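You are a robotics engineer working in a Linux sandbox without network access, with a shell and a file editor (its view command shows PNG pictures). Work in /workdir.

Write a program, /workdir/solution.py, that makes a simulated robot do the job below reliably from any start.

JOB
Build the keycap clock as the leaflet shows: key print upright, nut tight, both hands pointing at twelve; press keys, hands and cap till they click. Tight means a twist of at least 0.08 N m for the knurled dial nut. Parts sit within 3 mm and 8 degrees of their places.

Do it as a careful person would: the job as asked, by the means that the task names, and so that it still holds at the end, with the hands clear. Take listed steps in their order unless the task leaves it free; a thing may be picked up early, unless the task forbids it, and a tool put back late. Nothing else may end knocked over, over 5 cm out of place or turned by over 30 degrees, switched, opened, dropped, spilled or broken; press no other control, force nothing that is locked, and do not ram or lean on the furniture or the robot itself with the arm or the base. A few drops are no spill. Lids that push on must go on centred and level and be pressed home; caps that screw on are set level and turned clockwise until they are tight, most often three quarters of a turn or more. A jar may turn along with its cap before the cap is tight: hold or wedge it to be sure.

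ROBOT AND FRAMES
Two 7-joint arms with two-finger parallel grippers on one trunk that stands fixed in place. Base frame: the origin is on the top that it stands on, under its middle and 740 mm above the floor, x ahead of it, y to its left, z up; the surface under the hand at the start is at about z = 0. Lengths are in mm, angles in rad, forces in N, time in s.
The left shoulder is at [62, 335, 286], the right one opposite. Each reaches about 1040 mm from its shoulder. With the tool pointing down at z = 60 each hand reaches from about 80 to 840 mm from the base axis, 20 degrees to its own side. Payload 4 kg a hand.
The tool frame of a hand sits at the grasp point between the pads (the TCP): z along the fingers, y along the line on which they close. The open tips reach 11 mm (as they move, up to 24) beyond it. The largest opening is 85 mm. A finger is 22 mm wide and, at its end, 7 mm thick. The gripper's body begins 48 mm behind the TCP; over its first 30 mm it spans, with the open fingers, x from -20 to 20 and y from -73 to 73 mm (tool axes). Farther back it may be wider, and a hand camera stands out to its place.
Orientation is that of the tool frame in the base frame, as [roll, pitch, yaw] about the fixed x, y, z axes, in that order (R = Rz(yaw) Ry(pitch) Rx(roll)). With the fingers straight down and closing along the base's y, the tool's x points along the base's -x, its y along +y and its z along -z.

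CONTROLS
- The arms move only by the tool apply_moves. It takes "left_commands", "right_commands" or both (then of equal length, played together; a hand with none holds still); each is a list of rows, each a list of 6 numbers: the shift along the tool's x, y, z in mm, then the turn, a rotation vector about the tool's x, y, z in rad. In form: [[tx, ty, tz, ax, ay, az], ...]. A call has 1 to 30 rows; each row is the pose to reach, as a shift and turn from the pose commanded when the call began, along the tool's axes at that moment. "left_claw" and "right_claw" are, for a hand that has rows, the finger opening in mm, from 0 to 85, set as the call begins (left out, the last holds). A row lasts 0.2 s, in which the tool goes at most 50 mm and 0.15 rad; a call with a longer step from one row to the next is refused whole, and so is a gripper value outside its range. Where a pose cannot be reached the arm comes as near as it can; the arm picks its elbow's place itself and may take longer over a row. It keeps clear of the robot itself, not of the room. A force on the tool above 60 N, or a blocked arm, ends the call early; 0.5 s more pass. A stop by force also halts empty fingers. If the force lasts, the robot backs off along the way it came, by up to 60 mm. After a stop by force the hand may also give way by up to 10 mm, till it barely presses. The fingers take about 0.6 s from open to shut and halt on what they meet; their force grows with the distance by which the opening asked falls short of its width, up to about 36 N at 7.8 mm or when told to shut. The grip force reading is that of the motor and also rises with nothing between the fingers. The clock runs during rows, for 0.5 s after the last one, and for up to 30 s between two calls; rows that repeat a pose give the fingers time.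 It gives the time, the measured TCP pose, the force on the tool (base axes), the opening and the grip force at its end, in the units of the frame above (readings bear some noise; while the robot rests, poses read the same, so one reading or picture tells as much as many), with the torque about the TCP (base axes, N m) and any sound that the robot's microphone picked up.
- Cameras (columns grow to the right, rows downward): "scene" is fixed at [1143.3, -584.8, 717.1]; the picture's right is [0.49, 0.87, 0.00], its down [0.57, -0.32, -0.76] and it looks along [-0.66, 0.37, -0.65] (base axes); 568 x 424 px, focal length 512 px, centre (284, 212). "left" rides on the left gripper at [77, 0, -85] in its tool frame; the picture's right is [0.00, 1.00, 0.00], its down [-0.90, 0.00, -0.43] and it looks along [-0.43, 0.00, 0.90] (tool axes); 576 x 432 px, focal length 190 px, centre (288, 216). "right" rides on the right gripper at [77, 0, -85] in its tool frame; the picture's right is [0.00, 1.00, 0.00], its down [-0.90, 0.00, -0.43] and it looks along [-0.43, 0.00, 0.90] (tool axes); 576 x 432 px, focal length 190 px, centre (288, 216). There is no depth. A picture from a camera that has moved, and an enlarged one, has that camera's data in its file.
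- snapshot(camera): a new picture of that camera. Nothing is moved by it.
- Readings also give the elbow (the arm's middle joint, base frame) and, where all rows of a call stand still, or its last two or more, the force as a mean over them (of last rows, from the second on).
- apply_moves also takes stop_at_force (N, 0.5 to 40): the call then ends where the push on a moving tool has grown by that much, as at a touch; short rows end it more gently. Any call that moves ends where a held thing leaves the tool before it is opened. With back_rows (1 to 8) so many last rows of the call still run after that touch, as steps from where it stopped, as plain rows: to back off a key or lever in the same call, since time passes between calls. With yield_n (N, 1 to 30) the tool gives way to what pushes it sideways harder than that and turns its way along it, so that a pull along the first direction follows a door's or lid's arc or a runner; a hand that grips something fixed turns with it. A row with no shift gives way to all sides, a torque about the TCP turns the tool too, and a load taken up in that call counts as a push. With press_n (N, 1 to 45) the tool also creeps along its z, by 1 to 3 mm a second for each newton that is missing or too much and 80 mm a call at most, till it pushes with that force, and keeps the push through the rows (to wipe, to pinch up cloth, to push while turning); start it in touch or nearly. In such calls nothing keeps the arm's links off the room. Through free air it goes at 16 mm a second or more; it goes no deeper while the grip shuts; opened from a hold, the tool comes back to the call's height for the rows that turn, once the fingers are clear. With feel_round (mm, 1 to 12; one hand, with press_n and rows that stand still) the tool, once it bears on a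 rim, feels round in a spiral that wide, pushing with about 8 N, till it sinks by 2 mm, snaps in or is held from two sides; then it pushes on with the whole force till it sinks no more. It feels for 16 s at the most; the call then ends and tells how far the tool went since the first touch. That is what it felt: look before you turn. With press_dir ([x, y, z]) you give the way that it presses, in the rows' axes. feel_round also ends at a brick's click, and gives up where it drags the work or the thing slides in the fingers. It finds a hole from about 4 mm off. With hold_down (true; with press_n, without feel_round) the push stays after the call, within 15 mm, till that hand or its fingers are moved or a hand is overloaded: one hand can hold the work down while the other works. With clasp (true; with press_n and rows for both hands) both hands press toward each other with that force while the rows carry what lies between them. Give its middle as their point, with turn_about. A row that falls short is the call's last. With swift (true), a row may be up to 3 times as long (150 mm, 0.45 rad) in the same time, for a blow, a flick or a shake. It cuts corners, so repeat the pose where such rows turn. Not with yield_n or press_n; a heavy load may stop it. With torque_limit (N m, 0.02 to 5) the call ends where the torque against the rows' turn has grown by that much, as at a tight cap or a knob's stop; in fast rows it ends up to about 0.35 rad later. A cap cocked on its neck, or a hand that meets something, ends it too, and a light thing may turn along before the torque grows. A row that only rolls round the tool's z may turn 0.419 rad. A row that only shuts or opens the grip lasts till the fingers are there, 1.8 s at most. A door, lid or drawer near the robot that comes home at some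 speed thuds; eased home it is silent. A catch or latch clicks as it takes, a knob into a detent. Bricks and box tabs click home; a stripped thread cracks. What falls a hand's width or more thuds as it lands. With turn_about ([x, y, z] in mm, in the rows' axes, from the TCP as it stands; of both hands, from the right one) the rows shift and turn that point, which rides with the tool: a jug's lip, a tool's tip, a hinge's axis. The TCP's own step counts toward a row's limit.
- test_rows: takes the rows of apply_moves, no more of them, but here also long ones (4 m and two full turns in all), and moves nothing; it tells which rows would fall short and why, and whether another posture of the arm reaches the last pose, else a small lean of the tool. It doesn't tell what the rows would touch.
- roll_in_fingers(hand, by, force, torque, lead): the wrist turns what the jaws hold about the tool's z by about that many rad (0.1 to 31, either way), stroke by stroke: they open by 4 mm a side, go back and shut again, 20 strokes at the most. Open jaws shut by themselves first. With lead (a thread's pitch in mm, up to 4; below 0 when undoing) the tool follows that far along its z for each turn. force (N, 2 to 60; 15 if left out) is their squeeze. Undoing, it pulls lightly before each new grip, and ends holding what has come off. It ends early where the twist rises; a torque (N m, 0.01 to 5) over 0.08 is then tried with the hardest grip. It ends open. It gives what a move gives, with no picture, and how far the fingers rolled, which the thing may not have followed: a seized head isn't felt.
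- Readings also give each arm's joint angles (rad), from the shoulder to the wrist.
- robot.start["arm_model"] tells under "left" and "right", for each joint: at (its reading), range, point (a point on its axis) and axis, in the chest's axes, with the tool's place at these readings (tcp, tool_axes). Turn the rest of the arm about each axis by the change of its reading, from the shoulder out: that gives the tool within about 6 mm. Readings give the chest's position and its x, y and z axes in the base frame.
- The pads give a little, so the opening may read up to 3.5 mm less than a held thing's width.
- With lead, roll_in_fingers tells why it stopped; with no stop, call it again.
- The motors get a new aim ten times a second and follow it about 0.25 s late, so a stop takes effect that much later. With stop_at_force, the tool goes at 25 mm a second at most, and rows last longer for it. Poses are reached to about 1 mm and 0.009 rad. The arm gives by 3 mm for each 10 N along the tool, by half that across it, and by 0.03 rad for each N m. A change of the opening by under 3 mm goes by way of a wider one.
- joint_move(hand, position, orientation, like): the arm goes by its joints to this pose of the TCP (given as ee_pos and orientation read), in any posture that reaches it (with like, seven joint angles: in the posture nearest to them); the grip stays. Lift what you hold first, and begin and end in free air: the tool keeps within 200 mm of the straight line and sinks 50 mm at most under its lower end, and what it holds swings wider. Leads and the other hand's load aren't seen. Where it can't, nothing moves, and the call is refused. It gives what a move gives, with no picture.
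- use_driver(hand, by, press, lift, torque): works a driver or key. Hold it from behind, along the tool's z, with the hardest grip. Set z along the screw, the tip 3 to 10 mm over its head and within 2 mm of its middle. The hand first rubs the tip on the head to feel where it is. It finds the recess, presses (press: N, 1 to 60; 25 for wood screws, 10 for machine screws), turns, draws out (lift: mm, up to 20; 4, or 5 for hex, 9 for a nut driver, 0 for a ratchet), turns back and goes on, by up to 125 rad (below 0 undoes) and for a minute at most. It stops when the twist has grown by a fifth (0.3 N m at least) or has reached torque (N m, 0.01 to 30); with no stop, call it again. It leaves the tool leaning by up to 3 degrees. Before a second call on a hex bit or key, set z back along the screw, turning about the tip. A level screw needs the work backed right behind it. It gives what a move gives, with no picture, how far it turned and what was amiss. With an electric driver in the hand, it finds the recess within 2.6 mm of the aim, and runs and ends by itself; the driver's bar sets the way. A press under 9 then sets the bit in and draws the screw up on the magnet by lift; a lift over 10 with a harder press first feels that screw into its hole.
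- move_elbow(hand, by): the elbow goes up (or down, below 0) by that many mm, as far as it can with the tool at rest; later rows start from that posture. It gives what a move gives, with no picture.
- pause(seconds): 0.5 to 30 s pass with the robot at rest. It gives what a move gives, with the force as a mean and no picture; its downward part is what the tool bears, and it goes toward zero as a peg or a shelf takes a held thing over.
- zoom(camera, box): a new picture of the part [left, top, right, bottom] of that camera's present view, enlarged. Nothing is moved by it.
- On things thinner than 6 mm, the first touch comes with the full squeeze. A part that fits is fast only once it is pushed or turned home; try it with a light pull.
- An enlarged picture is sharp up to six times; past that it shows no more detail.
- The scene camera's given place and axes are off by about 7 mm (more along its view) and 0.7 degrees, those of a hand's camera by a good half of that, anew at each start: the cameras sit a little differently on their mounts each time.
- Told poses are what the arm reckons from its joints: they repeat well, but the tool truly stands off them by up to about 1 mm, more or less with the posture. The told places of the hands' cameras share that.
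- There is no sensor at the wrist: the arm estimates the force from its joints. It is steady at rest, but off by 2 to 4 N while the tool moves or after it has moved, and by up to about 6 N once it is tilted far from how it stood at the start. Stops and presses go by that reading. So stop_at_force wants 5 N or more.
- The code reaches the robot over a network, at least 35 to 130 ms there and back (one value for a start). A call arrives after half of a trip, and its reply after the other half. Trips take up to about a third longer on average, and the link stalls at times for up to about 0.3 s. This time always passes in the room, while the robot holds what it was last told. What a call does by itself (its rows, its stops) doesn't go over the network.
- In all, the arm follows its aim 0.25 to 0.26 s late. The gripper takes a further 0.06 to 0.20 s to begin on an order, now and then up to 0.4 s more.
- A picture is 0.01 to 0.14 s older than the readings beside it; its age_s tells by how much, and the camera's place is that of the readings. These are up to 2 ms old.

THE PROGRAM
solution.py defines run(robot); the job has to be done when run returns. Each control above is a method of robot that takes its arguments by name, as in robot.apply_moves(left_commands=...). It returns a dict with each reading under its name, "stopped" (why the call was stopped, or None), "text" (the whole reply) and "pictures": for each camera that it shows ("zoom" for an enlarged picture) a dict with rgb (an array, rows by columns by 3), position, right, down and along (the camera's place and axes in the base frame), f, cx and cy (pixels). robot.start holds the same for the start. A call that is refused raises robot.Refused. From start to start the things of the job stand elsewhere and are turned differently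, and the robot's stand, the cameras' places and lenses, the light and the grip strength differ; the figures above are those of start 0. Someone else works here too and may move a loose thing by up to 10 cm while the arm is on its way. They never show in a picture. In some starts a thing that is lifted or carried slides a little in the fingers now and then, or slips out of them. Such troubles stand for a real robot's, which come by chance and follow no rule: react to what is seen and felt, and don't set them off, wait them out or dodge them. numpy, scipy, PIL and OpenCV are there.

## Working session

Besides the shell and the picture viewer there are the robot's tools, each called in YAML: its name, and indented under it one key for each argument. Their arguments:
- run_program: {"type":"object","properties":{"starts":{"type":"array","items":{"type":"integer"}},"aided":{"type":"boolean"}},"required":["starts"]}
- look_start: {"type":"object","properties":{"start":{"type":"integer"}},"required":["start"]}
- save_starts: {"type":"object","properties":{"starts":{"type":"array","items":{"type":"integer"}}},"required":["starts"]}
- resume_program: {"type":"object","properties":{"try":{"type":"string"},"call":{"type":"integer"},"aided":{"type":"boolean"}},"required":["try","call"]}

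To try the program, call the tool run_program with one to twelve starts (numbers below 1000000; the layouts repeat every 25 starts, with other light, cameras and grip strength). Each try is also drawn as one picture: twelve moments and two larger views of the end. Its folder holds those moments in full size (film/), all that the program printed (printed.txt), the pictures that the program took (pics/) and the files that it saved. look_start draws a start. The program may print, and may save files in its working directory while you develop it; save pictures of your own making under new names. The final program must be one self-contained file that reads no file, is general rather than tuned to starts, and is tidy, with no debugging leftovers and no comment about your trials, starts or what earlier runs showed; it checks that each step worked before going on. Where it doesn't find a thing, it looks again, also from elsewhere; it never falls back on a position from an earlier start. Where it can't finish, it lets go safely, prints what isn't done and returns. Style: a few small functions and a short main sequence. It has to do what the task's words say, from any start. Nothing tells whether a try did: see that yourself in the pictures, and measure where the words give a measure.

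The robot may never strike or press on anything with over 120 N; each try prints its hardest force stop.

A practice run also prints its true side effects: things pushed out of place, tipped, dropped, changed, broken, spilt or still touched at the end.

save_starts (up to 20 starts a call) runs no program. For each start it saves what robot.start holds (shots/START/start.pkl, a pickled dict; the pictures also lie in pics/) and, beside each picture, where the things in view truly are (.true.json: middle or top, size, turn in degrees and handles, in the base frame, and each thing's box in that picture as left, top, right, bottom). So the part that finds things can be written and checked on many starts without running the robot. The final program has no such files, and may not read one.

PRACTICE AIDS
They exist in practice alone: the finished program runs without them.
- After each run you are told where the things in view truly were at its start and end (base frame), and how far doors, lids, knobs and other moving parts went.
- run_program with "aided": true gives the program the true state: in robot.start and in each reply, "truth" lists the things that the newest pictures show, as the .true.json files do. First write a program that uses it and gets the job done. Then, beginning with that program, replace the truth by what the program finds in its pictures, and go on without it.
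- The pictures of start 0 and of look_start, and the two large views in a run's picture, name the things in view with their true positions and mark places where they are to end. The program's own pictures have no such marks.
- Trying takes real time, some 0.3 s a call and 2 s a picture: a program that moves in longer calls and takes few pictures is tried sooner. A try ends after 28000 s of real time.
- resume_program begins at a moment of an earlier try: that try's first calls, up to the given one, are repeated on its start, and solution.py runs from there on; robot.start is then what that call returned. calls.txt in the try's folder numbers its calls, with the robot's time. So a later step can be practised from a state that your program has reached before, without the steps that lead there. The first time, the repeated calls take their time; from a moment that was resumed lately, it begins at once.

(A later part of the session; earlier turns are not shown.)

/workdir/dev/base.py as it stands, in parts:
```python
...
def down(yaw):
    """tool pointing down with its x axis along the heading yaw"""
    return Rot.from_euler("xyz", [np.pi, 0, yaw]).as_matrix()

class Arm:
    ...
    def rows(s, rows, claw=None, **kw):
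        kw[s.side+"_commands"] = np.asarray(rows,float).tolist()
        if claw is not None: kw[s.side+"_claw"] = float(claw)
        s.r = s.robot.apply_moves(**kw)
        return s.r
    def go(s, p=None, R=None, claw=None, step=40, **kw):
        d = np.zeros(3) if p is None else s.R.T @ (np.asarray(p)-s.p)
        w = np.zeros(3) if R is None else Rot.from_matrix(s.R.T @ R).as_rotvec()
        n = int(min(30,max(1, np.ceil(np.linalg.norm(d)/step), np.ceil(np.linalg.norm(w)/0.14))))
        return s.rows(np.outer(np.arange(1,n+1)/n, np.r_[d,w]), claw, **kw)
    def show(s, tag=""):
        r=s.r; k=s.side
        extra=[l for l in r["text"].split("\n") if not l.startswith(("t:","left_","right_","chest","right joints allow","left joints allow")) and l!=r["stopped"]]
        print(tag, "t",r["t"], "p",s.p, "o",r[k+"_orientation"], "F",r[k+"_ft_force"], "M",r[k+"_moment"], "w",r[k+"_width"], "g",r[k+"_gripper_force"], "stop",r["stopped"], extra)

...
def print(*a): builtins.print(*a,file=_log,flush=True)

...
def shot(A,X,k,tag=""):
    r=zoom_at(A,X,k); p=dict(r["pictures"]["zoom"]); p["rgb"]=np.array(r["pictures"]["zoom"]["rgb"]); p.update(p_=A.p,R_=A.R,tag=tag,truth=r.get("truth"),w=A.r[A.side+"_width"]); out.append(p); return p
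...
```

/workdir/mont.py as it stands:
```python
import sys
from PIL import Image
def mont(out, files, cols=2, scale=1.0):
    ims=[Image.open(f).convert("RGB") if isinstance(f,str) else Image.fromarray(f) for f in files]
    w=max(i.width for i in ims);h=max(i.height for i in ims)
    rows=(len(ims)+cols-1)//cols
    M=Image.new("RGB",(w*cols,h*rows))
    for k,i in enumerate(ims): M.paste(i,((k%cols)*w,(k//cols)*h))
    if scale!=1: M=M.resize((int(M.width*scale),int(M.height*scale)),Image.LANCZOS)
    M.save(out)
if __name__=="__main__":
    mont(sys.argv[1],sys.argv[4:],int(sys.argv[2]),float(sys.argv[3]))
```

```bash
cd /workdir; grep -v "^jump" runs/007*/log.txt | sed "s/'size.*'yaw/yaw/; s/'name': //" | cut -c1-420; python3 mont.py tmp/a.png 6 0.55 runs/007_start0/pics/*zoom.png
```

```text
  fine  [-0.2  0.8 -0.1] [-3.1   4.23  3.01]
  fine  [0.5 0.2 0. ] [ 0.16 -8.27  4.  ]
  fine  [-0.2 -0.6  0.1] [-3.08  4.25 -5.99]
grip t 14.5 p [ 402.3 -215.5   34.6] o [-3.14, 0.005, 0.933] F [0.7, 0.7, 0.7] M [-0.1, -0.03, 0.22] w 17.1 g 36.0 stop None []
lift t 15.9 p [ 402.7 -215.   119.6] o [-3.141, 0.005, 0.933] F [0.2, -0.1, -0.2] M [0.25, -0.11, -0.05] w 17.1 g 36.2 stop None []
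   truth {'function keycap', 'centre': [402.0, -215.0, 101.0], yaw': 53.0, 'tilt': 2, 'foot_top_z': [94.0, 108.0]} [([526.0, -135.0, 38.0], 2.0)]
  fine  [ 0.13 -0.42  0.2 ] [ 1.82 -4.92  1.63]
  fine  [ 0.03 -0.42  0.2 ] [ 1.82 -4.92  0.63]
  fine  [ 0.03  0.38 -0.8 ] [-1.89  6.93 -6.37]
   truth {'function keycap', 'centre': [456.0, -109.0, 47.0], yaw': 2.0, 'tilt': 2, 'foot_top_z': [40.0, 54.0]} [([526.0, -135.0, 38.0], 2.0)]
press 6 t 24.9 p [ 455.8 -107.    59.4] o [3.14, 0.007, 0.037] F [-1.1, -1.5, 7.1] M [0.21, 0.07, 0.05] w 17.1 g 35.4 stop None []
press 10 t 27.2 p [ 455.4 -107.1   58.4] o [3.138, 0.005, 0.037] F [-2.4, -1.9, 10.7] M [0.1, 0.05, -0.03] w 17.1 g 35.7 stop None ['heard: snap']
press 15 t 29.4 p [ 455.6 -107.    58.4] o [3.14, 0.005, 0.037] F [-3.5, -2.9, 14.4] M [0.16, 0.12, -0.02] w 17.1 g 35.6 stop None []
press 20 t 31.7 p [ 455.7 -106.9   58.4] o [3.14, 0.005, 0.037] F [-4.9, -4.0, 20.1] M [0.19, 0.13, -0.04] w 17.1 g 35.2 stop None []
press 30 t 33.9 p [ 456.1 -106.7   58.1] o [-3.142, 0.0, 0.037] F [-6.3, -4.1, 29.6] M [0.15, 0.19, -0.03] w 17.1 g 36.1 stop None []
   truth {'function keycap', 'centre': [456.0, -108.0, 40.0], yaw': 2.0, 'tilt': 1, 'foot_top_z': [33.0, 46.0]} [([527.0, -135.0, 38.0], 2.0)]
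open t 36.1 p [ 455.6 -107.5   58.2] o [3.14, -0.002, 0.037] F [1.7, -1.4, -0.2] M [0.32, 0.25, 0.01] w 30.1 g 0.1 stop None []
   truth {'function keycap', 'centre': [456.0, -109.0, 40.0], yaw': 2.0, 'tilt': 0, 'foot_top_z': [33.0, 46.0]} [([526.0, -136.0, 38.0], 3.0)]
  fine  [0.7 0.7 0.4] [ 1.6  -5.72  0.99]
  fine  [ 0.  -0.3  0.1] [ 1.6  -5.72 -1.01]
  fine  [-0.9  0.5  0.2] [-1.53  6.72 -1.01]
grip t 46.9 p [366.5 -45.1  34.8] o [-3.135, 0.002, 1.499] F [-0.9, -1.0, 0.5] M [0.09, -0.31, -0.01] w 22.8 g 35.3 stop None []
lift t 48.1 p [367.8 -45.9 119. ] o [-3.135, 0.002, 1.499] F [-1.0, 0.4, -0.8] M [0.13, -0.23, -0.08] w 22.8 g 36.0 stop None []
   truth {'knurled dial nut', 'centre': [367.0, -47.0, 98.0], yaw': 125.0, 'tilt': 1, 'foot_top_z': [93.0, 103.0]} [([526.0, -136.0, 38.0], 3.0)]
  fine  [-0.3  0.6  0.2] [-1.74  3.72  1.  ]
  fine  [ 1.  -0.1  0. ] [-1.74  3.72  1.  ]
  fine  [-0.1  0.4 -0.1] [ 2.39 -8.78  0.99]
   truth {'knurled dial nut', 'centre': [526.0, -145.0, 74.0], yaw': 125.0, 'tilt': 0, 'foot_top_z': [70.0, 79.0]} [([526.0, -136.0, 38.0], 3.0)]
down t 54.3 p [ 526.2 -144.9   71.9] o [3.135, -0.003, 1.501] F [0.0, -0.5, 0.6] M [0.22, -0.28, -0.04] w 22.8 g 36.2 stop None []
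press 6 t 56.5 p [ 526.  -145.3   65.1] o [3.135, -0.003, 1.501] F [-0.3, -0.5, 6.1] M [0.04, -0.05, -0.07] w 22.8 g 35.9 stop None []
   truth {'knurled dial nut', 'centre': [525.0, -146.0, 44.0], yaw': 125.0, 'tilt': 0, 'foot_top_z': [39.0, 48.0]} [([525.0, -136.0, 38.0], 3.0)]
roll t 104.2 p [ 525.1 -144.8   62.4] o [-3.129, 0.0, -1.077] F [0.9, -0.9, 0.6] M [0.39, -0.03, 0.02] w 34.3 g 0.1 stop None ['fingers rolled: 12.008', 'strokes: 5']
   truth {'knurled dial nut', 'centre': [525.0, -146.0, 42.0], yaw': 155.0, 'tilt': 0, 'foot_top_z': [38.0, 47.0]} [([525.0, -136.0, 38.0], 2.0)]
roll t 161.4 p [ 524.3 -144.7   60. ] o [-3.119, -0.014, -0.522] F [0.2, -0.7, -0.8] M [0.24, -0.17, -0.08] w 34.3 g 0.1 stop None ['fingers rolled: 12.008', 'strokes: 6']
   truth {'knurled dial nut', 'centre': [524.0, -145.0, 40.0], yaw': 173.0, 'tilt': 0, 'foot_top_z': [36.0, 45.0]} [([524.0, -135.0, 38.0], 1.0)]
roll t 204.3 p [ 523.8 -144.9   57.7] o [-3.11, 0.01, -1.625] F [-0.3, -1.4, 0.5] M [0.34, -0.28, 0.06] w 32.5 g 0.1 stop the twist at the wrist rose to the torque asked for ['fingers rolled: 8.063', 'strokes: 5', 'stopped: the twist at the wrist rose to the torque asked for']
   truth {'knurled dial nut', 'centre': [524.0, -145.0, 39.0], yaw': 51.0, 'tilt': 0, 'foot_top_z': [34.0, 43.0]} [([524.0, -135.0, 38.0], 1.0)]
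open t 205.9 p [ 523.9 -144.9   57.7] o [-3.11, 0.01, -1.625] F [-0.3, -1.4, 0.5] M [0.34, -0.27, 0.04] w 34.6 g 0.1 stop None []
   truth {'knurled dial nut', 'centre': [524.0, -145.0, 39.0], yaw': 51.0, 'tilt': 0, 'foot_top_z': [34.0, 43.0]} [([524.0, -135.0, 38.0], 1.0)]
  fine  [-0.2 -0.7  0.3] [-3.33  2.42  3.36]
  fine  [ 0.4  0.2 -0.1] [-3.33  2.42  3.36]
  fine  [ 0.4  0.  -0.2] [ 5.13 -1.6  -4.65]
grip t 221.7 p [302.3 -84.1  34.5] o [3.138, -0.004, 1.999] F [0.8, -0.6, 0.8] M [0.09, -0.15, -0.1] w 17.8 g 35.8 stop None []
lift t 222.9 p [301.  -84.1 119.9] o [3.136, -0.004, 1.999] F [0.3, -0.5, -0.2] M [0.16, -0.23, 0.01] w 17.8 g 36.0 stop None []
   truth {'hour hand', 'centre': [293.0, -68.0, 98.0], yaw': 24.0, 'tilt': 0, 'foot_top_z': [94.0, 103.0]} [([524.0, -135.0, 38.0], 1.0)]
  fine  [-0.7  0.5  0.6] [-1.93 -1.68 -1.17]
  fine  [-0.9  0.1 -0.5] [ 3.7   6.77 -1.16]
  fine  [0.8 0.4 0.1] [-1.92 -1.69  6.83]
   truth {'hour hand', 'centre': [526.0, -126.0, 74.0], yaw': 3.0, 'tilt': 1, 'foot_top_z': [70.0, 79.0]} [([524.0, -135.0, 38.0], 1.0)]
down t 229.2 p [ 526.3 -145.2   79.8] o [-3.141, 0.002, 1.623] F [-3.0, -0.8, 1.3] M [0.35, -0.47, 0.08] w 17.8 g 35.6 stop None []
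press 6 t 231.4 p [ 526.1 -144.4   76.7] o [-3.14, 0.0, 1.625] F [-3.7, 0.2, 5.8] M [0.22, -0.33, 0.01] w 17.8 g 35.4 stop None []
press 10 t 233.6 p [ 525.9 -144.3   68.7] o [-3.142, 0.0, 1.625] F [-4.8, 0.2, 7.6] M [0.15, -0.3, 0.11] w 17.8 g 35.8 stop None ['heard: snap']
press 15 t 235.8 p [ 526.1 -144.3   68.7] o [-3.142, 0.0, 1.623] F [-7.0, -1.1, 15.0] M [0.18, -0.25, 0.08] w 17.8 g 35.9 stop None []
press 20 t 238.1 p [ 526.3 -144.1   68.7] o [-3.142, -0.002, 1.625] F [-8.7, -2.0, 20.4] M [0.16, -0.14, 0.05] w 17.8 g 35.7 stop None []
press 30 t 240.3 p [ 526.5 -144.3   67.4] o [3.138, -0.002, 1.625] F [-12.4, -1.9, 30.5] M [0.04, -0.15, 0.06] w 17.8 g 35.9 stop None []
   truth {'knurled dial nut', 'centre': [526.0, -145.0, 39.0], yaw': 51.0, 'tilt': 0, 'foot_top_z': [34.0, 43.0]} [([525.0, -135.0, 38.0], 1.0)]
open t 242.6 p [ 526.7 -144.4   67.6] o [3.138, -0.002, 1.623] F [0.6, -1.0, -0.8] M [0.22, -0.18, -0.08] w 30.1 g 0.0 stop None ['heard: pop']
   truth {'knurled dial nut', 'centre': [526.0, -145.0, 39.0], yaw': 51.0, 'tilt': 0, 'foot_top_z': [34.0, 43.0]} [([525.0, -135.0, 38.0], 1.0)]
  fine  [-0.1 -0.1  0. ] [-4.93  3.69  2.73]
grip t 258.0 p [679.4 -22.4  34.6] o [3.138, -0.005, -1.589] F [1.0, -0.8, 1.0] M [0.27, 0.02, -0.1] w 14.7 g 36.1 stop None []
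lift t 259.2 p [679.3 -22.2 119.4] o [3.138, -0.005, -1.589] F [-0.3, 0.6, -1.2] M [-0.05, -0.32, -0.21] w 14.7 g 35.9 stop None []
   truth {'minute hand', 'centre': [678.0, -52.0, 99.0], yaw': 180.0, 'tilt': 0, 'foot_top_z': [94.0, 103.0]} [([525.0, -135.0, 38.0], 1.0)]
  fine  [-0.4  0.6 -0.6] [3.83 3.77 1.83]
  fine  [ 0.5 -0.1  0.5] [3.92 1.78 1.83]
  fine  [ 0.7 -0.1 -0.8] [-9.01  0.03 -7.18]
   truth {'minute hand', 'centre': [525.0, -117.0, 73.0], yaw': 3.0, 'tilt': 1, 'foot_top_z': [68.0, 78.0]} [([525.0, -135.0, 38.0], 1.0)]
down t 273.2 p [ 526.5 -143.9   88.2] o [3.14, 0.009, 1.609] F [-0.2, 0.1, 0.6] M [0.13, -0.24, -0.05] w 14.7 g 35.2 stop None []
press 6 t 275.4 p [ 526.6 -143.4   77.8] o [3.136, 0.003, 1.609] F [1.6, 1.6, 4.7] M [0.43, -0.37, -0.1] w 14.7 g 35.9 stop None ['heard: snap']
press 10 t 277.7 p [ 526.7 -143.4   77.6] o [3.138, 0.003, 1.609] F [-0.9, 0.5, 11.4] M [0.33, -0.21, -0.11] w 14.7 g 35.9 stop None []
press 15 t 280.0 p [ 526.7 -143.3   77.6] o [3.138, 0.003, 1.609] F [-2.0, -0.3, 14.9] M [0.37, -0.16, -0.1] w 14.7 g 35.6 stop None []
press 20 t 282.3 p [ 526.8 -143.3   77.3] o [3.136, 0.005, 1.609] F [-3.6, -0.5, 19.5] M [0.25, -0.14, -0.14] w 14.7 g 35.9 stop None []
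press 30 t 284.5 p [ 526.7 -143.3   76.2] o [3.136, 0.005, 1.609] F [-6.5, -2.1, 29.7] M [0.22, -0.03, -0.13] w 14.7 g 35.1 stop None ['heard: snap']
   truth {'knurled dial nut', 'centre': [526.0, -145.0, 39.0], yaw': 51.0, 'tilt': 0, 'foot_top_z': [34.0, 43.0]} [([526.0, -135.0, 38.0], 1.0)]
open t 286.4 p [ 526.3 -143.7   75.4] o [3.138, 0.005, 1.609] F [0.7, -0.6, 1.8] M [0.28, -0.08, -0.1] w 26.9 g 0.1 stop None ['heard: pop']
   truth {'knurled dial nut', 'centre': [526.0, -145.0, 39.0], yaw': 51.0, 'tilt': 0, 'foot_top_z': [34.0, 43.0]} [([526.0, -135.0, 38.0], 1.0)]
```

View /workdir/tmp/a.png

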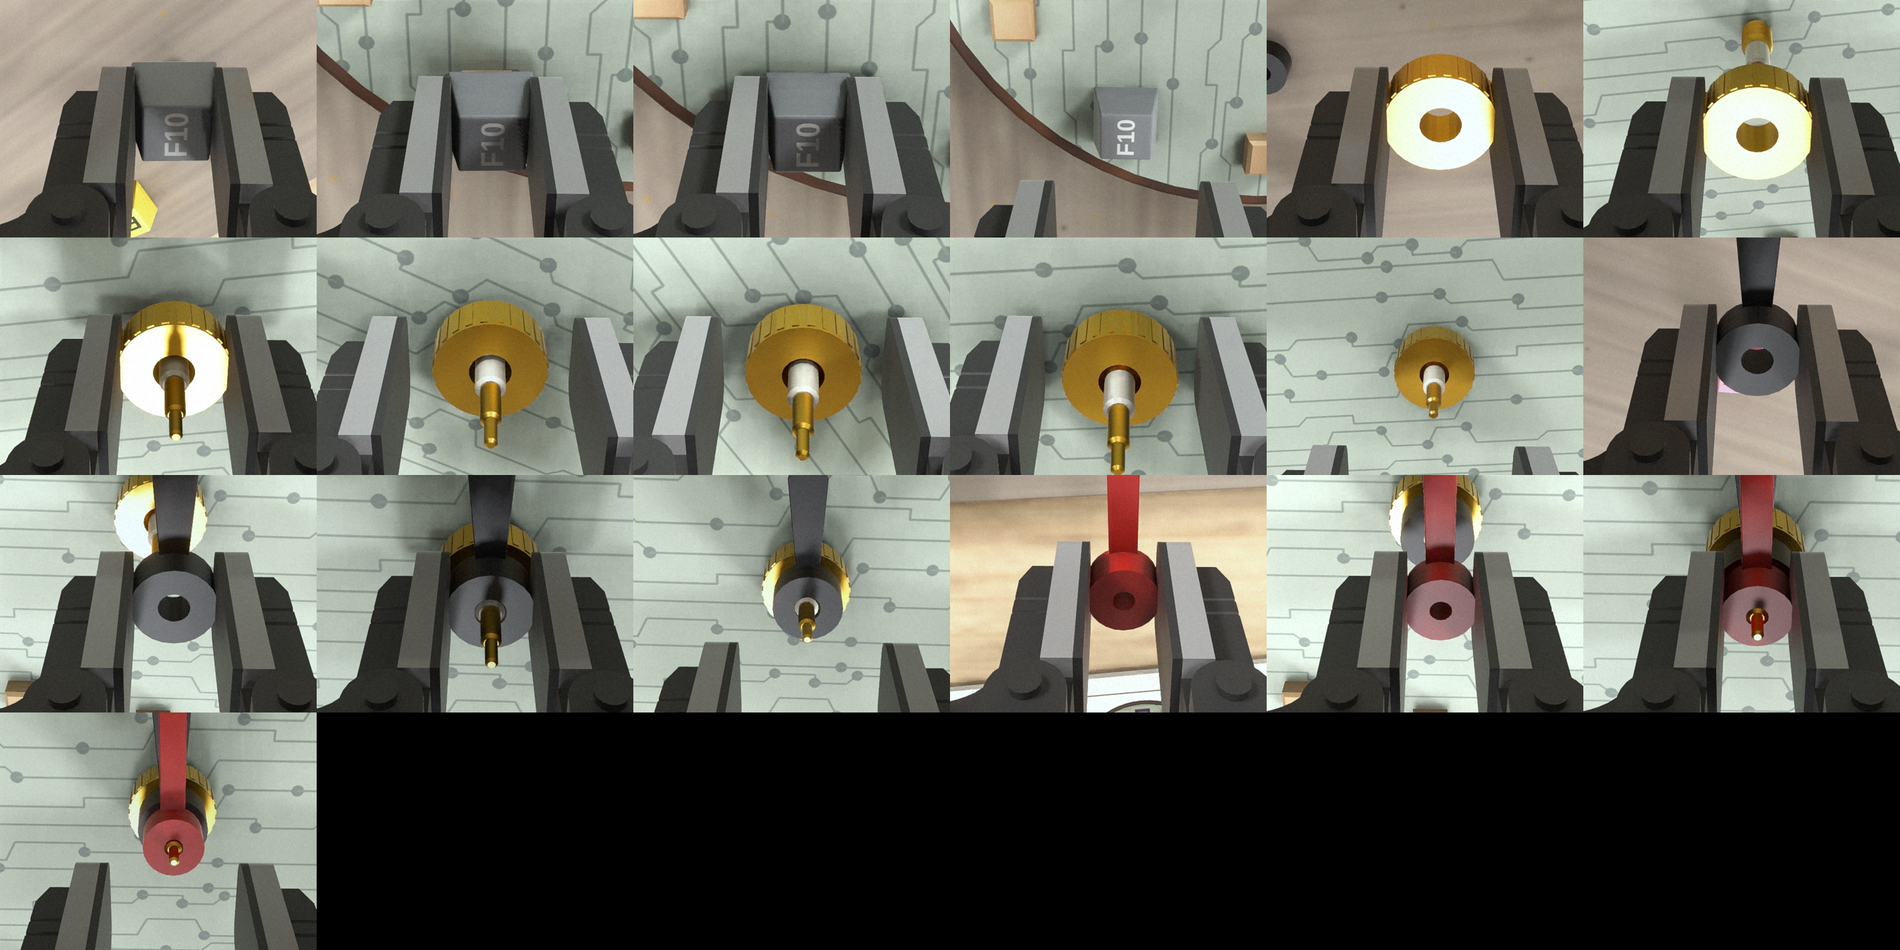

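resume_program:
  try: "007_start0"
  call: 45
  aided: true

```text
start 0: the program ran to its end; ended at 333 s after 75 calls; force stops 0; side effects: none; picture: runs/008_start0/film.png
truly, at the start (base frame, mm): round clock dial middle [526.0, -135.0, 38.0], turned 2.0 degrees; function keycap middle [707.0, -159.0, 16.0], turned -38.0 degrees; function keycap middle [322.0, -296.0, 16.0], turned 172.0 degrees; function keycap middle [823.0, -278.0, 16.0], turned 52.0 degrees; function keycap middle [164.0, -198.0, 16.0], turned -52.0 degrees; function keycap middle [371.0, -262.0, 16.0], turned -13.0 degrees; function keycap middle [770.0, -181.0, 16.0], turned 133.0 degrees; function keycap middle [324.0, -149.0, 16.0], turned 19.0 degrees; function keycap middle [831.0, -201.0, 16.0], turned -88.0 degrees; function keycap middle [674.0, -299.0, 16.0], turned -9.0 degrees; function keycap middle [402.0, -215.0, 16.0], turned 54.0 degrees; function keycap middle [750.0, -246.0, 16.0], turned 4.0 degrees; function keycap middle [160.0, -257.0, 16.0], turned -153.0 degrees; knurled dial nut middle [367.0, -46.0, 14.0], turned 125.0 degrees; hour hand middle [294.0, -68.0, 13.0], turned 24.0 degrees; minute hand middle [678.0, -52.0, 13.0], turned 178.0 degrees
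truly, at the end (base frame, mm): round clock dial middle [524.0, -135.0, 38.0], turned 1.0 degrees; function keycap middle [707.0, -158.0, 16.0], turned -38.0 degrees; function keycap middle [322.0, -296.0, 16.0], turned 172.0 degrees; function keycap middle [823.0, -278.0, 16.0], turned 52.0 degrees; function keycap middle [164.0, -198.0, 16.0], turned -52.0 degrees; function keycap middle [371.0, -261.0, 16.0], turned -13.0 degrees; function keycap middle [770.0, -181.0, 16.0], turned 133.0 degrees; function keycap middle [324.0, -149.0, 16.0], turned 19.0 degrees; function keycap middle [831.0, -201.0, 16.0], turned -88.0 degrees; function keycap middle [675.0, -299.0, 16.0], turned -9.0 degrees; function keycap middle [454.0, -107.0, 40.0], turned 1.0 degrees; function keycap middle [750.0, -246.0, 16.0], turned 4.0 degrees; function keycap middle [160.0, -257.0, 16.0], turned -153.0 degrees; knurled dial nut middle [524.0, -145.0, 38.0], turned -120.0 degrees; hour hand middle [524.0, -126.0, 48.0], turned 1.0 degrees; minute hand middle [523.0, -116.0, 57.0], turned 2.0 degrees
```

```bash
cd /workdir; cat runs/008*/log.txt | sed "s/'size.*'yaw/yaw/; s/'name': //; s/jump \[[^]]*\] \[[^]]*\]/jump/" | cut -c1-420
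```

```text
209  t 204.3 p [ 524.1 -145.1   58.1] o [-3.11, 0.011, -1.625] F [-0.3, -1.4, 0.5] M [0.34, -0.28, 0.06] w 32.5 g 0.1 stop the twist at the wrist rose to the torque asked for ['fingers rolled: 8.063', 'strokes: 5', 'stopped: the twist at the wrist rose to the torque asked for']
210   fine  [-0.6 -0.1  0. ] [-0.05 -1.59 -1.  ]
210   fine  [ 0.5  0.2 -0.2] [ 0.02  0.59 -3.  ]
211   fine  [0.5 0.4 0.3] [ 0.95 -1.62 -3.  ]
212   fine  [ 0.  -0.7  0.1] [ 0.95 -1.62 -3.  ]
232 roll t 225.0 p [ 524.  -144.6   59.1] o [-3.141, 0.0, -2.501] F [0.3, -0.7, -0.6] M [0.24, -0.3, -0.12] w 34.3 g 0.0 stop None ['fingers rolled: 3.002', 'strokes: 3']
233    truth {'knurled dial nut', 'centre': [524.0, -145.0, 38.0], yaw': -120.0, 'tilt': 0, 'foot_top_z': [34.0, 43.0]} [([523.0, -135.0, 38.0], 1.0)]
234 open t 226.1 p [ 524.  -144.6   59.2] o [-3.141, 0.0, -2.501] F [0.5, -0.5, -0.8] M [0.19, -0.28, -0.11] w 34.3 g 0.1 stop None []
235    truth {'knurled dial nut', 'centre': [524.0, -145.0, 38.0], yaw': -120.0, 'tilt': 0, 'foot_top_z': [34.0, 43.0]} [([523.0, -135.0, 38.0], 1.0)]
239 jump [-0.6  0.1 -0.6] 238.4
241   fine  [-0.1  0.7  0.3] [-0.78 -5.43  5.37]
241   fine  [-0.5 -0.4  0.5] [ 0.55 -5.91  7.37]
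241   fine  [ 0.8 -0.1 -0.7] [ 0.55 -5.91  7.37]
242   fine  [0.  0.5 0.3] [ 0.97 -6.82  7.37]
243 grip t 244.4 p [301.9 -83.7  34.8] o [3.135, 0.002, 2.011] F [1.0, -0.3, 0.0] M [0.14, -0.14, -0.09] w 17.8 g 36.3 stop None []
243 lift t 245.6 p [301.  -84.7 119.5] o [3.135, 0.002, 2.011] F [0.7, 0.1, 0.5] M [0.15, 0.11, 0.01] w 17.8 g 35.3 stop None []
244    truth {'hour hand', 'centre': [293.0, -69.0, 98.0], yaw': 25.0, 'tilt': 0, 'foot_top_z': [94.0, 102.0]} [([523.0, -135.0, 38.0], 1.0)]
246 jump [ 0.6 -0.2  0.3] 247.9
246   fine  [-0.8  0.3 -0.9] [-0.04  1.59 -1.98]
247   fine  [ 0.  -0.2  0.9] [-0.01  0.59 -1.98]
248   fine  [ 0.1  0.  -0.5] [-0.04  1.59 -1.98]
248   fine  [-0.1  0.   0.6] [-0.01  0.59 -1.98]
249    truth {'hour hand', 'centre': [523.0, -127.0, 75.0], yaw': 1.0, 'tilt': 0, 'foot_top_z': [70.0, 79.0]} [([523.0, -135.0, 38.0], 1.0)]
250 down t 252.8 p [ 524.8 -144.5   79.4] o [-3.141, 0.0, 1.595] F [0.5, -0.7, 1.2] M [0.13, -0.07, 0.03] w 17.8 g 35.9 stop None []
252 press 6 t 255.0 p [ 524.8 -144.3   70.5] o [-3.141, 0.0, 1.595] F [1.1, -0.5, 2.4] M [0.25, -0.01, 0.06] w 17.8 g 36.1 stop None []
255 press 8 t 257.3 p [ 524.5 -144.    69.4] o [-3.141, -0.002, 1.597] F [-1.4, 0.6, 7.1] M [0.21, 0.01, 0.0] w 17.8 g 35.6 stop None ['heard: snap']
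256    truth {'knurled dial nut', 'centre': [524.0, -145.0, 38.0], yaw': -120.0, 'tilt': 0, 'foot_top_z': [34.0, 43.0]} [([523.0, -135.0, 38.0], 1.0)]
258 open t 259.2 p [ 524.5 -144.    69.3] o [-3.141, 0.0, 1.595] F [1.0, -0.8, 0.5] M [0.22, 0.04, -0.01] w 30.1 g 0.0 stop None []
258    truth {'knurled dial nut', 'centre': [524.0, -145.0, 38.0], yaw': -120.0, 'tilt': 0, 'foot_top_z': [34.0, 43.0]} [([523.0, -135.0, 38.0], 1.0)]
263 jump [-0.2  0.1 -0.2] 270.6
265   fine  [0.4 0.8 0.7] [-4.03 -1.5  -2.26]
265   fine  [-0.7 -0.3 -1.3] [-4.03 -1.5  -2.26]
266   fine  [ 0.7 -0.1  1.1] [-4.03 -1.5  -2.26]
266   fine  [-0.7  0.3 -0.8] [-5.03 -1.48 -2.26]
267 grip t 277.1 p [679.2 -22.1  34. ] o [-3.14, -0.005, -1.594] F [-0.4, -0.4, 0.6] M [0.23, -0.32, -0.22] w 14.7 g 36.1 stop None []
268 lift t 278.4 p [679.3 -22.9 118.8] o [-3.141, -0.005, -1.594] F [0.3, 0.0, -0.5] M [0.1, 0.04, 0.0] w 14.7 g 36.0 stop None []
269    truth {'minute hand', 'centre': [678.0, -53.0, 98.0], yaw': 179.0, 'tilt': 0, 'foot_top_z': [94.0, 102.0]} [([523.0, -135.0, 38.0], 1.0)]
276 jump [0.  0.5 0.3] 288.7
277   fine  [-0.6 -0.7 -0.3] [-2.04  1.54 -1.98]
278   fine  [ 0.1  0.5 -0.4] [-2.04  1.54 -1.98]
279   fine  [0.1 0.2 0.7] [-2.04  1.54 -1.98]
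279   fine  [-0.4 -0.7 -0.4] [-2.04  1.54 -1.98]
280    truth {'minute hand', 'centre': [522.0, -117.0, 74.0], yaw': 2.0, 'tilt': 1, 'foot_top_z': [70.0, 79.0]} [([523.0, -135.0, 38.0], 1.0)]
281 down t 293.1 p [ 524.6 -144.6   87.2] o [-3.14, 0.002, 1.595] F [-1.2, -1.1, 0.4] M [0.44, -0.31, 0.04] w 14.7 g 36.2 stop None []
283 press 4 t 295.3 p [ 525.1 -144.1   79.7] o [-3.14, 0.002, 1.595] F [-1.0, -0.9, 1.0] M [0.48, -0.23, -0.07] w 14.7 g 35.4 stop None []
286 press 6 t 297.6 p [ 524.8 -144.    77.1] o [-3.138, 0.0, 1.595] F [-4.3, 0.6, 5.8] M [0.22, -0.2, -0.07] w 14.7 g 35.7 stop None ['heard: snap']
287    truth {'knurled dial nut', 'centre': [524.0, -145.0, 38.0], yaw': -120.0, 'tilt': 0, 'foot_top_z': [34.0, 43.0]} [([524.0, -135.0, 38.0], 1.0)]
289 open t 299.3 p [ 524.8 -144.    77. ] o [-3.14, 0.002, 1.595] F [-1.9, 0.1, 0.3] M [0.2, -0.33, -0.07] w 26.9 g 0.0 stop None []
290    truth {'knurled dial nut', 'centre': [524.0, -145.0, 38.0], yaw': -120.0, 'tilt': 0, 'foot_top_z': [34.0, 43.0]} [([524.0, -135.0, 38.0], 1.0)]
292 jump [-0.3 -0.4 -0.3] 305.0
293   fine  [ 0.3  0.1 -0.7] [2.84 2.98 3.  ]
294   fine  [0.5 0.1 0.8] [3.43 1.07 3.  ]
294   fine  [-1.2 -0.2 -0.5] [3.43 1.07 3.  ]
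295   fine  [0.4 0.1 0.3] [3.43 1.07 3.  ]
295 grip t 311.6 p [740.2 -75.9  34.9] o [-3.138, 0.0, 0.303] F [-0.4, -0.4, -0.4] M [0.26, -0.28, -0.05] w 12.9 g 35.5 stop None []
297 lift t 313.1 p [709.9 -75.9 109.6] o [-3.138, 0.0, 0.303] F [-1.4, 0.6, -0.2] M [0.16, -0.3, 0.01] w 12.9 g 35.8 stop None []
301 jump [-0.3  0.   0.2] 317.7
302   fine  [ 0.1 -0.8 -0.9] [-2.04  1.54  0.02]
302   fine  [0.  1.1 1.1] [-2.01  0.35  0.02]
303   fine  [ 0.3 -0.6 -0.1] [-2.01  0.35  0.02]
304   fine  [-0.6  0.2 -0.2] [-2.01  0.35  0.02]
305    truth {'hour hand', 'centre': [524.0, -126.0, 48.0], yaw': 1.0, 'tilt': 0, 'foot_top_z': [43.0, 52.0]} [([524.0, -135.0, 38.0], 1.0)]
308 press 4 t 323.4 p [ 524.4 -144.4   88.1] o [3.142, 0.002, 1.597] F [0.0, -0.4, 3.9] M [0.13, -0.06, 0.07] w 12.9 g 36.4 stop None []
311 press 6 t 325.6 p [ 524.8 -144.2   88.1] o [3.142, 0.0, 1.597] F [-0.8, -0.8, 6.1] M [0.09, -0.14, 0.09] w 12.9 g 35.4 stop None []
314 press 8 t 327.8 p [ 525.2 -144.1   88. ] o [3.138, 0.0, 1.597] F [-0.7, -0.7, 8.8] M [0.05, -0.21, 0.04] w 12.9 g 35.9 stop None []
317 press 10 t 330.1 p [ 525.  -144.2   86.9] o [3.14, 0.0, 1.597] F [-2.4, -0.7, 9.9] M [-0.03, -0.07, 0.02] w 12.9 g 36.1 stop None ['heard: snap']
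318    truth {'hour hand', 'centre': [524.0, -126.0, 48.0], yaw': 1.0, 'tilt': 0, 'foot_top_z': [43.0, 52.0]} [([524.0, -135.0, 38.0], 1.0)]
320 open t 332.0 p [ 524.9 -144.3   86.9] o [3.142, 0.0, 1.597] F [0.7, 0.2, 0.2] M [0.0, 0.05, 0.05] w 25.5 g 0.1 stop None []
321    truth {'hour hand', 'centre': [524.0, -126.0, 48.0], yaw': 1.0, 'tilt': 0, 'foot_top_z': [43.0, 52.0]} [([524.0, -135.0, 38.0], 1.0)]
```

```bash
cd /workdir && cat > dev/e6.py <<'EOF'
def main(robot):
    R=Arm(robot,"right");Z=np.array([0,0,1.]);C=np.array([524.2,-144.8,33.2])
    def tr():
        p=shot(R,R.p-22*Z,6);return [(t["centre"],t["yaw"]) for t in p["truth"] if "dial" in t["name"]]
    def roll(a,step=.4,**kw):
        n=int(np.ceil(abs(a)/step));R.rows([[0,0,0,0,0,a*min(i+1,n)/n] for i in range(n+3)],**kw)
    R.go(C+27*Z,down(-1.6),claw=34)
    roll(-2.2);roll(-2.2);R.go(C+27*Z,down(2.8));R.show("open")
    R.rows(np.zeros((3,6)),claw=0);R.show("grip");print(tr())
    for i in range(22):
        roll(.25);r=R.r
        print(i,r["t"],R.p,r["right_orientation"],r["right_ft_force"],r["right_moment"],r["right_width"],r.get("heard"),tr())
    R.rows(np.zeros((3,6)),claw=34);R.show("open");print(tr())
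EOF
cat dev/base.py dev/e6.py > solution.py
```

```text
(no output)
```

resume_program:
  try: "007_start0"
  call: 45
  aided: true

```text
start 0: the program ran to its end; ended at 252 s after 52 calls; force stops 0; side effects: none; picture: runs/009_start0/film.png
truly, at the start (base frame, mm): round clock dial middle [526.0, -135.0, 38.0], turned 2.0 degrees; function keycap middle [707.0, -159.0, 16.0], turned -38.0 degrees; function keycap middle [322.0, -296.0, 16.0], turned 172.0 degrees; function keycap middle [823.0, -278.0, 16.0], turned 52.0 degrees; function keycap middle [164.0, -198.0, 16.0], turned -52.0 degrees; function keycap middle [371.0, -262.0, 16.0], turned -13.0 degrees; function keycap middle [770.0, -181.0, 16.0], turned 133.0 degrees; function keycap middle [324.0, -149.0, 16.0], turned 19.0 degrees; function keycap middle [831.0, -201.0, 16.0], turned -88.0 degrees; function keycap middle [674.0, -299.0, 16.0], turned -9.0 degrees; function keycap middle [402.0, -215.0, 16.0], turned 54.0 degrees; function keycap middle [750.0, -246.0, 16.0], turned 4.0 degrees; function keycap middle [160.0, -257.0, 16.0], turned -153.0 degrees; knurled dial nut middle [367.0, -46.0, 14.0], turned 125.0 degrees; hour hand middle [294.0, -68.0, 13.0], turned 24.0 degrees; minute hand middle [678.0, -52.0, 13.0], turned 178.0 degrees
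truly, at the end (base frame, mm): round clock dial middle [532.0, -150.0, 38.0], turned -119.0 degrees; function keycap middle [707.0, -158.0, 16.0], turned -38.0 degrees; function keycap middle [322.0, -296.0, 16.0], turned 172.0 degrees; function keycap middle [823.0, -278.0, 16.0], turned 52.0 degrees; function keycap middle [164.0, -198.0, 16.0], turned -52.0 degrees; function keycap middle [371.0, -261.0, 16.0], turned -13.0 degrees; function keycap middle [770.0, -181.0, 16.0], turned 133.0 degrees; function keycap middle [324.0, -149.0, 16.0], turned 19.0 degrees; function keycap middle [831.0, -201.0, 16.0], turned -88.0 degrees; function keycap middle [675.0, -299.0, 16.0], turned -9.0 degrees; function keycap middle [592.0, -104.0, 40.0], turned -120.0 degrees; function keycap middle [750.0, -246.0, 16.0], turned 4.0 degrees; function keycap middle [160.0, -257.0, 16.0], turned -153.0 degrees; knurled dial nut middle [524.0, -145.0, 38.0], turned 93.0 degrees; hour hand middle [294.0, -68.0, 13.0], turned 24.0 degrees; minute hand middle [678.0, -52.0, 13.0], turned 178.0 degrees
```

```bash
cd /workdir; cat runs/009*/log.txt | cut -c1-260
```

```text
85 open t 212.4 p [ 524.1 -144.5   59.3] o [-3.136, -0.002, 2.8] F [0.4, -1.1, 0.8] M [0.22, -0.03, 0.06] w 33.6 g 0.0 stop None []
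88 grip t 214.0 p [ 524.3 -144.2   59.6] o [-3.138, 0.0, 2.801] F [2.0, 1.0, 0.2] M [0.18, 0.03, 0.1] w 21.3 g 35.5 stop None []
89 [([523.0, -135.0, 38.0], 1.0), ([524.0, -145.0, 39.0], 49.0)]
94 0 215.6 [ 524.2 -144.8   59.5] [-3.14, -0.004, 2.548] [0.2, -0.1, -0.1] [0.4, -0.01, 0.0] 21.3 None [([523.0, -136.0, 38.0], 1.0), ([523.0, -146.0, 39.0], 35.0)]
100 1 217.2 [ 524.3 -144.7   59.4] [-3.14, 0.0, 2.302] [0.5, -0.6, -0.7] [0.33, -0.14, -0.09] 21.3 None [([523.0, -136.0, 38.0], 1.0), ([523.0, -146.0, 39.0], 20.0)]
105 2 218.7 [ 524.4 -144.7   59.4] [-3.14, -0.002, 2.056] [0.5, -0.3, -1.0] [0.18, -0.13, -0.2] 21.3 None [([523.0, -136.0, 38.0], 1.0), ([523.0, -146.0, 39.0], 6.0)]
111 3 221.1 [ 524.4 -144.7   59.3] [-3.14, 0.0, 1.801] [1.0, 0.4, 1.8] [0.19, 0.07, 0.08] 21.3 None [([523.0, -136.0, 38.0], 1.0), ([523.0, -146.0, 39.0], -9.0)]
115 4 222.7 [ 524.  -145.2   59.4] [-3.138, -0.002, 1.551] [-0.3, -0.5, -2.6] [0.26, -0.34, -0.05] 21.3 None [([523.0, -137.0, 38.0], 0.0), ([523.0, -146.0, 39.0], -23.0)]
119 5 224.3 [ 524.2 -145.2   59.3] [-3.14, 0.0, 1.304] [0.6, -0.8, -2.4] [0.28, -0.18, -0.04] 21.3 None [([523.0, -137.0, 38.0], -1.0), ([523.0, -146.0, 39.0], -37.0)]
123 6 225.9 [ 524.7 -144.6   59.3] [-3.14, 0.002, 1.052] [-0.7, -0.5, -2.4] [0.11, -0.16, -0.02] 21.3 None [([524.0, -136.0, 38.0], -2.0), ([524.0, -146.0, 39.0], -52.0)]
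127 7 227.4 [ 524.5 -144.4   59.3] [-3.14, 0.0, 0.801] [-0.1, -0.5, -1.7] [0.32, -0.19, 0.01] 21.3 None [([525.0, -136.0, 38.0], -7.0), ([523.0, -145.0, 39.0], -66.0)]
132 8 229.0 [ 524.2 -144.6   59.5] [3.138, 0.003, 0.552] [-0.5, -1.2, -0.9] [0.47, -0.34, -0.04] 21.3 None [([524.0, -136.0, 39.0], -7.0), ([523.0, -146.0, 39.0], -80.0)]
137 9 230.5 [ 524.3 -144.6   59. ] [3.142, 0.003, 0.302] [0.8, -0.5, -0.9] [0.22, -0.21, -0.21] 21.3 None [([524.0, -136.0, 38.0], -9.0), ([523.0, -146.0, 38.0], -95.0)]
141 10 232.1 [ 524.6 -145.    59.3] [-3.141, 0.002, 0.054] [0.4, -0.7, -2.5] [0.28, -0.18, -0.03] 21.3 None [([526.0, -137.0, 38.0], -17.0), ([523.0, -146.0, 39.0], -109.0)]
145 11 233.7 [ 524.8 -144.5   59.6] [3.136, 0.005, -0.201] [0.2, -0.5, -1.6] [0.2, -0.17, 0.04] 21.3 None [([527.0, -136.0, 39.0], -23.0), ([523.0, -145.0, 39.0], -123.0)]
148 12 235.3 [ 524.3 -144.7   59.3] [3.14, 0.002, -0.445] [0.3, -1.4, -2.2] [0.36, -0.21, -0.18] 21.3 None [([527.0, -136.0, 38.0], -26.0), ([523.0, -145.0, 39.0], -137.0)]
151 13 236.8 [ 524.2 -145.    59.4] [3.138, -0.002, -0.696] [0.0, -0.4, -3.9] [0.04, -0.22, -0.33] 21.3 None [([529.0, -138.0, 38.0], -36.0), ([523.0, -146.0, 39.0], -152.0)]
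156 14 238.4 [ 524.2 -144.9   58.9] [3.14, 0.0, -0.949] [-0.2, -0.6, -2.3] [0.06, -0.07, 0.04] 21.3 None [([530.0, -138.0, 38.0], -43.0), ([523.0, -145.0, 38.0], -166.0)]
161 15 239.9 [ 524.4 -144.7   59.5] [3.136, -0.004, -1.196] [-0.2, -0.7, -3.8] [0.21, -0.31, 0.0] 21.3 None [([531.0, -140.0, 39.0], -55.0), ([523.0, -145.0, 39.0], 180.0)]
165 16 241.5 [ 524.5 -144.8   59.3] [3.138, -0.001, -1.449] [0.8, -0.8, -3.3] [0.11, 0.0, -0.06] 21.3 None [([532.0, -140.0, 38.0], -58.0), ([523.0, -145.0, 39.0], 165.0)]
168 17 243.1 [ 524.1 -144.6   59.1] [3.14, 0.0, -1.698] [-0.8, -0.3, -2.7] [0.25, -0.32, -0.03] 21.3 None [([532.0, -141.0, 38.0], -69.0), ([523.0, -145.0, 38.0], 151.0)]
172 18 244.7 [ 524.4 -145.    59.1] [3.138, -0.007, -1.948] [0.1, -1.2, -3.9] [0.26, -0.11, -0.22] 21.3 None [([533.0, -144.0, 38.0], -80.0), ([523.0, -145.0, 39.0], 136.0)]
176 19 246.2 [ 524.7 -144.5   59.1] [3.142, -0.005, -2.195] [0.3, -0.1, -2.2] [0.22, -0.01, -0.03] 21.3 None [([534.0, -145.0, 38.0], -93.0), ([524.0, -145.0, 39.0], 122.0)]
180 20 247.8 [ 524.1 -145.1   59. ] [3.141, -0.005, -2.448] [1.0, -1.5, -2.6] [0.32, 0.13, 0.02] 21.3 None [([533.0, -148.0, 38.0], -105.0), ([523.0, -145.0, 39.0], 108.0)]
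183 21 249.4 [ 524.4 -144.8   58.9] [3.14, -0.005, -2.696] [-0.9, -1.2, -1.8] [0.22, -0.25, 0.06] 21.3 None [([532.0, -150.0, 38.0], -119.0), ([524.0, -145.0, 38.0], 93.0)]
185 open t 251.7 p [ 524.4 -145.    59.3] o [3.14, -0.005, -2.694] F [0.3, 0.1, 1.0] M [0.29, -0.2, 0.02] w 34.3 g 0.0 stop None []
185 [([532.0, -150.0, 38.0], -119.0), ([524.0, -145.0, 38.0], 93.0)]
```

```bash
cd /workdir && cat > dev/e6.py <<'EOF'
def main(robot):
    R=Arm(robot,"right");Z=np.array([0,0,1.]);C=np.array([524.2,-144.8,33.2])
    def tr():
        old=[t["yaw"] for t in R.r["truth"] if "dial" in t["name"]]
        p=shot(R,R.p-22*Z,6);v=[(t["centre"],t["yaw"],t["foot_top_z"]) for t in p["truth"] if "dial" in t["name"]];return v[0][1],v[1],"rel",(v[1][1]-v[0][1])%360,old
    def roll(a,step=.4,**kw):
        n=int(np.ceil(abs(a)/step));R.rows([[0,0,0,0,0,a*min(i+1,n)/n] for i in range(n+2)],**kw)
    R.go(C+27*Z,down(-1.6),claw=34)
    roll(-4.4);R.go(C+27.5*Z,down(2.8));R.show("open")
    for fs in ([3]*7,[3,3,3,8,8,16,25]):
        R.rows(np.zeros((3,6)),claw=0);R.show("grip");print(tr())
        for f in fs:
            roll(.78,press_n=f);r=R.r
            print(f,r["t"],R.p,r["right_orientation"],r["right_ft_force"],r["right_moment"],r["right_width"],r.get("heard"),r["stopped"],tr())
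        R.rows(np.zeros((3,6)),claw=34);R.show("open");print(tr())
        if fs[-1]==3: roll(-5.46);R.go(C+27*Z,down(2.8))
EOF
cat dev/base.py dev/e6.py > solution.py
```

```text
(no output)
```

resume_program:
  try: "007_start0"
  call: 45
  aided: true

```text
start 0: the program ran to its end; ended at 257 s after 41 calls; force stops 0; side effects: none; picture: runs/010_start0/film.png
truly, at the start (base frame, mm): round clock dial middle [526.0, -135.0, 38.0], turned 2.0 degrees; function keycap middle [707.0, -159.0, 16.0], turned -38.0 degrees; function keycap middle [322.0, -296.0, 16.0], turned 172.0 degrees; function keycap middle [823.0, -278.0, 16.0], turned 52.0 degrees; function keycap middle [164.0, -198.0, 16.0], turned -52.0 degrees; function keycap middle [371.0, -262.0, 16.0], turned -13.0 degrees; function keycap middle [770.0, -181.0, 16.0], turned 133.0 degrees; function keycap middle [324.0, -149.0, 16.0], turned 19.0 degrees; function keycap middle [831.0, -201.0, 16.0], turned -88.0 degrees; function keycap middle [674.0, -299.0, 16.0], turned -9.0 degrees; function keycap middle [402.0, -215.0, 16.0], turned 54.0 degrees; function keycap middle [750.0, -246.0, 16.0], turned 4.0 degrees; function keycap middle [160.0, -257.0, 16.0], turned -153.0 degrees; knurled dial nut middle [367.0, -46.0, 14.0], turned 125.0 degrees; hour hand middle [294.0, -68.0, 13.0], turned 24.0 degrees; minute hand middle [678.0, -52.0, 13.0], turned 178.0 degrees
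truly, at the end (base frame, mm): round clock dial middle [526.0, -155.0, 38.0], turned -173.0 degrees; function keycap middle [707.0, -159.0, 16.0], turned -38.0 degrees; function keycap middle [322.0, -296.0, 16.0], turned 172.0 degrees; function keycap middle [823.0, -278.0, 16.0], turned 52.0 degrees; function keycap middle [164.0, -198.0, 16.0], turned -52.0 degrees; function keycap middle [371.0, -261.0, 16.0], turned -13.0 degrees; function keycap middle [770.0, -181.0, 16.0], turned 133.0 degrees; function keycap middle [324.0, -149.0, 16.0], turned 19.0 degrees; function keycap middle [831.0, -201.0, 16.0], turned -88.0 degrees; function keycap middle [675.0, -299.0, 16.0], turned -9.0 degrees; function keycap middle [599.0, -177.0, 40.0], turned -174.0 degrees; function keycap middle [750.0, -246.0, 16.0], turned 4.0 degrees; function keycap middle [160.0, -257.0, 16.0], turned -153.0 degrees; knurled dial nut middle [525.0, -145.0, 38.0], turned -51.0 degrees; hour hand middle [294.0, -68.0, 13.0], turned 24.0 degrees; minute hand middle [678.0, -52.0, 13.0], turned 178.0 degrees
```

```bash
cd /workdir; cat runs/010*/log.txt | cut -c1-300
```

```text
122 open t 210.9 p [ 524.4 -144.6   60.5] o [-3.138, -0.005, 2.8] F [0.5, 0.9, -0.7] M [0.05, -0.05, 0.05] w 33.6 g 0.0 stop None []
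125 grip t 212.6 p [ 524.5 -144.1   60.4] o [-3.14, -0.003, 2.801] F [0.5, 1.5, 0.3] M [0.26, -0.15, 0.04] w 21.3 g 35.6 stop None []
127 (1.0, ([524.0, -145.0, 39.0], 49.0, [34.0, 43.0]), 'rel', 48.0, [1.0, 49.0])
137 3 214.9 [ 524.6 -144.3   60.1] [-3.14, -0.005, 2.019] [1.0, 0.0, 3.9] [0.37, -0.02, 0.16] 21.3 None None (1.0, ([524.0, -145.0, 39.0], 4.0, [34.0, 43.0]), 'rel', 3.0, [1.0, 4.0])
147 3 217.2 [ 524.9 -144.4   60. ] [-3.138, -0.004, 1.239] [0.3, 0.8, 3.3] [0.33, -0.25, -0.07] 21.3 None None (1.0, ([524.0, -145.0, 38.0], -41.0, [34.0, 43.0]), 'rel', 318.0, [1.0, -41.0])
156 3 219.5 [ 525.  -144.5   59.8] [-3.136, 0.0, 0.463] [0.7, 2.5, 2.2] [0.28, -0.22, -0.01] 21.3 None None (1.0, ([524.0, -146.0, 38.0], -86.0, [34.0, 43.0]), 'rel', 273.0, [1.0, -86.0])
168 3 222.0 [ 525.1 -144.8   59.5] [-3.14, 0.005, -0.321] [-0.1, 0.2, 2.7] [0.43, -0.2, 0.27] 21.3 None None (1.0, ([524.0, -146.0, 38.0], -131.0, [34.0, 43.0]), 'rel', 228.0, [1.0, -131.0])
178 3 224.3 [ 525.  -145.2   59.3] [3.138, 0.002, -1.1] [-0.6, 0.3, 2.7] [0.23, -0.32, 0.01] 21.3 None None (1.0, ([524.0, -146.0, 38.0], -175.0, [34.0, 43.0]), 'rel', 184.0, [1.0, -175.0])
187 3 226.6 [ 524.7 -145.3   59.1] [3.136, 0.0, -1.876] [-2.0, -1.3, 4.0] [0.11, -0.15, 0.03] 21.3 None None (1.0, ([524.0, -146.0, 38.0], 140.0, [33.0, 42.0]), 'rel', 139.0, [1.0, 140.0])
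198 3 228.9 [ 525.5 -145.    59. ] [3.138, 0.0, -2.65] [1.2, -2.0, 3.3] [0.38, -0.34, 0.19] 21.7 None None (-25.0, ([525.0, -145.0, 38.0], 97.0, [33.0, 42.0]), 'rel', 122.0, [-25.0, 97.0])
200 open t 230.5 p [ 524.7 -144.7   58.2] o [3.138, 0.0, -2.658] F [0.3, -0.6, 0.5] M [0.28, -0.28, -0.11] w 34.3 g 0.1 stop None []
201 (-25.0, ([525.0, -145.0, 38.0], 97.0, [33.0, 42.0]), 'rel', 122.0, [-25.0, 97.0])
213 grip t 238.5 p [ 524.1 -144.2   60.4] o [-3.137, -0.002, 2.803] F [2.0, 1.1, 0.2] M [0.13, 0.08, 0.08] w 21.7 g 35.5 stop None []
214 (-25.0, ([525.0, -146.0, 38.0], 97.0, [33.0, 42.0]), 'rel', 122.0, [-25.0, 97.0])
225 3 240.8 [ 524.1 -145.4   60.3] [-3.134, -0.002, 2.032] [0.0, 1.4, 3.6] [-0.05, -0.11, 0.22] 21.7 None None (-69.0, ([524.0, -148.0, 38.0], 53.0, [33.0, 42.0]), 'rel', 122.0, [-69.0, 53.0])
235 3 243.1 [ 524.  -145.    60.2] [-3.138, 0.004, 1.252] [-0.2, -1.2, 3.4] [0.35, -0.29, 0.33] 22.0 None None (-113.0, ([522.0, -148.0, 38.0], 9.0, [33.0, 42.0]), 'rel', 122.0, [-113.0, 9.0])
245 3 245.4 [ 524.3 -145.1   60.1] [-3.14, 0.002, 0.468] [-0.2, -0.8, 2.8] [0.17, -0.24, 0.41] 22.0 None None (-157.0, ([522.0, -147.0, 38.0], -35.0, [33.0, 42.0]), 'rel', 122.0, [-157.0, -35.0])
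255 8 247.7 [ 524.4 -145.1   57.7] [3.14, -0.003, -0.314] [0.5, -2.3, 8.3] [0.32, 0.13, 0.44] 21.7 None None (-161.0, ([521.0, -146.0, 38.0], -38.0, [33.0, 42.0]), 'rel', 123.0, [-161.0, -38.0])
264 8 250.1 [ 523.  -145.4   57.7] [3.138, 0.0, -1.089] [-4.2, -2.1, 8.6] [0.39, -0.27, 0.35] 21.7 None None (-161.0, ([521.0, -146.0, 38.0], -38.0, [33.0, 42.0]), 'rel', 123.0, [-161.0, -38.0])
275 16 252.4 [ 526.1 -144.4   57.5] [-3.138, 0.0, -1.884] [1.0, 0.1, 16.3] [0.19, 0.09, 0.07] 22.4 None None (-173.0, ([525.0, -145.0, 38.0], -51.0, [33.0, 42.0]), 'rel', 122.0, [-173.0, -51.0])
285 25 254.7 [ 526.3 -144.1   57.4] [-3.14, 0.004, -2.658] [-3.8, -2.7, 25.9] [0.36, 0.16, 0.26] 22.4 None None (-173.0, ([525.0, -145.0, 38.0], -51.0, [33.0, 42.0]), 'rel', 122.0, [-173.0, -51.0])
290 open t 256.7 p [ 526.  -144.5   57.4] o [-3.14, 0.004, -2.66] F [1.5, -1.4, -0.2] M [0.28, 0.08, -0.01] w 34.3 g 0.1 stop None []
291 (-173.0, ([525.0, -145.0, 38.0], -51.0, [33.0, 42.0]), 'rel', 122.0, [-173.0, -51.0])
```

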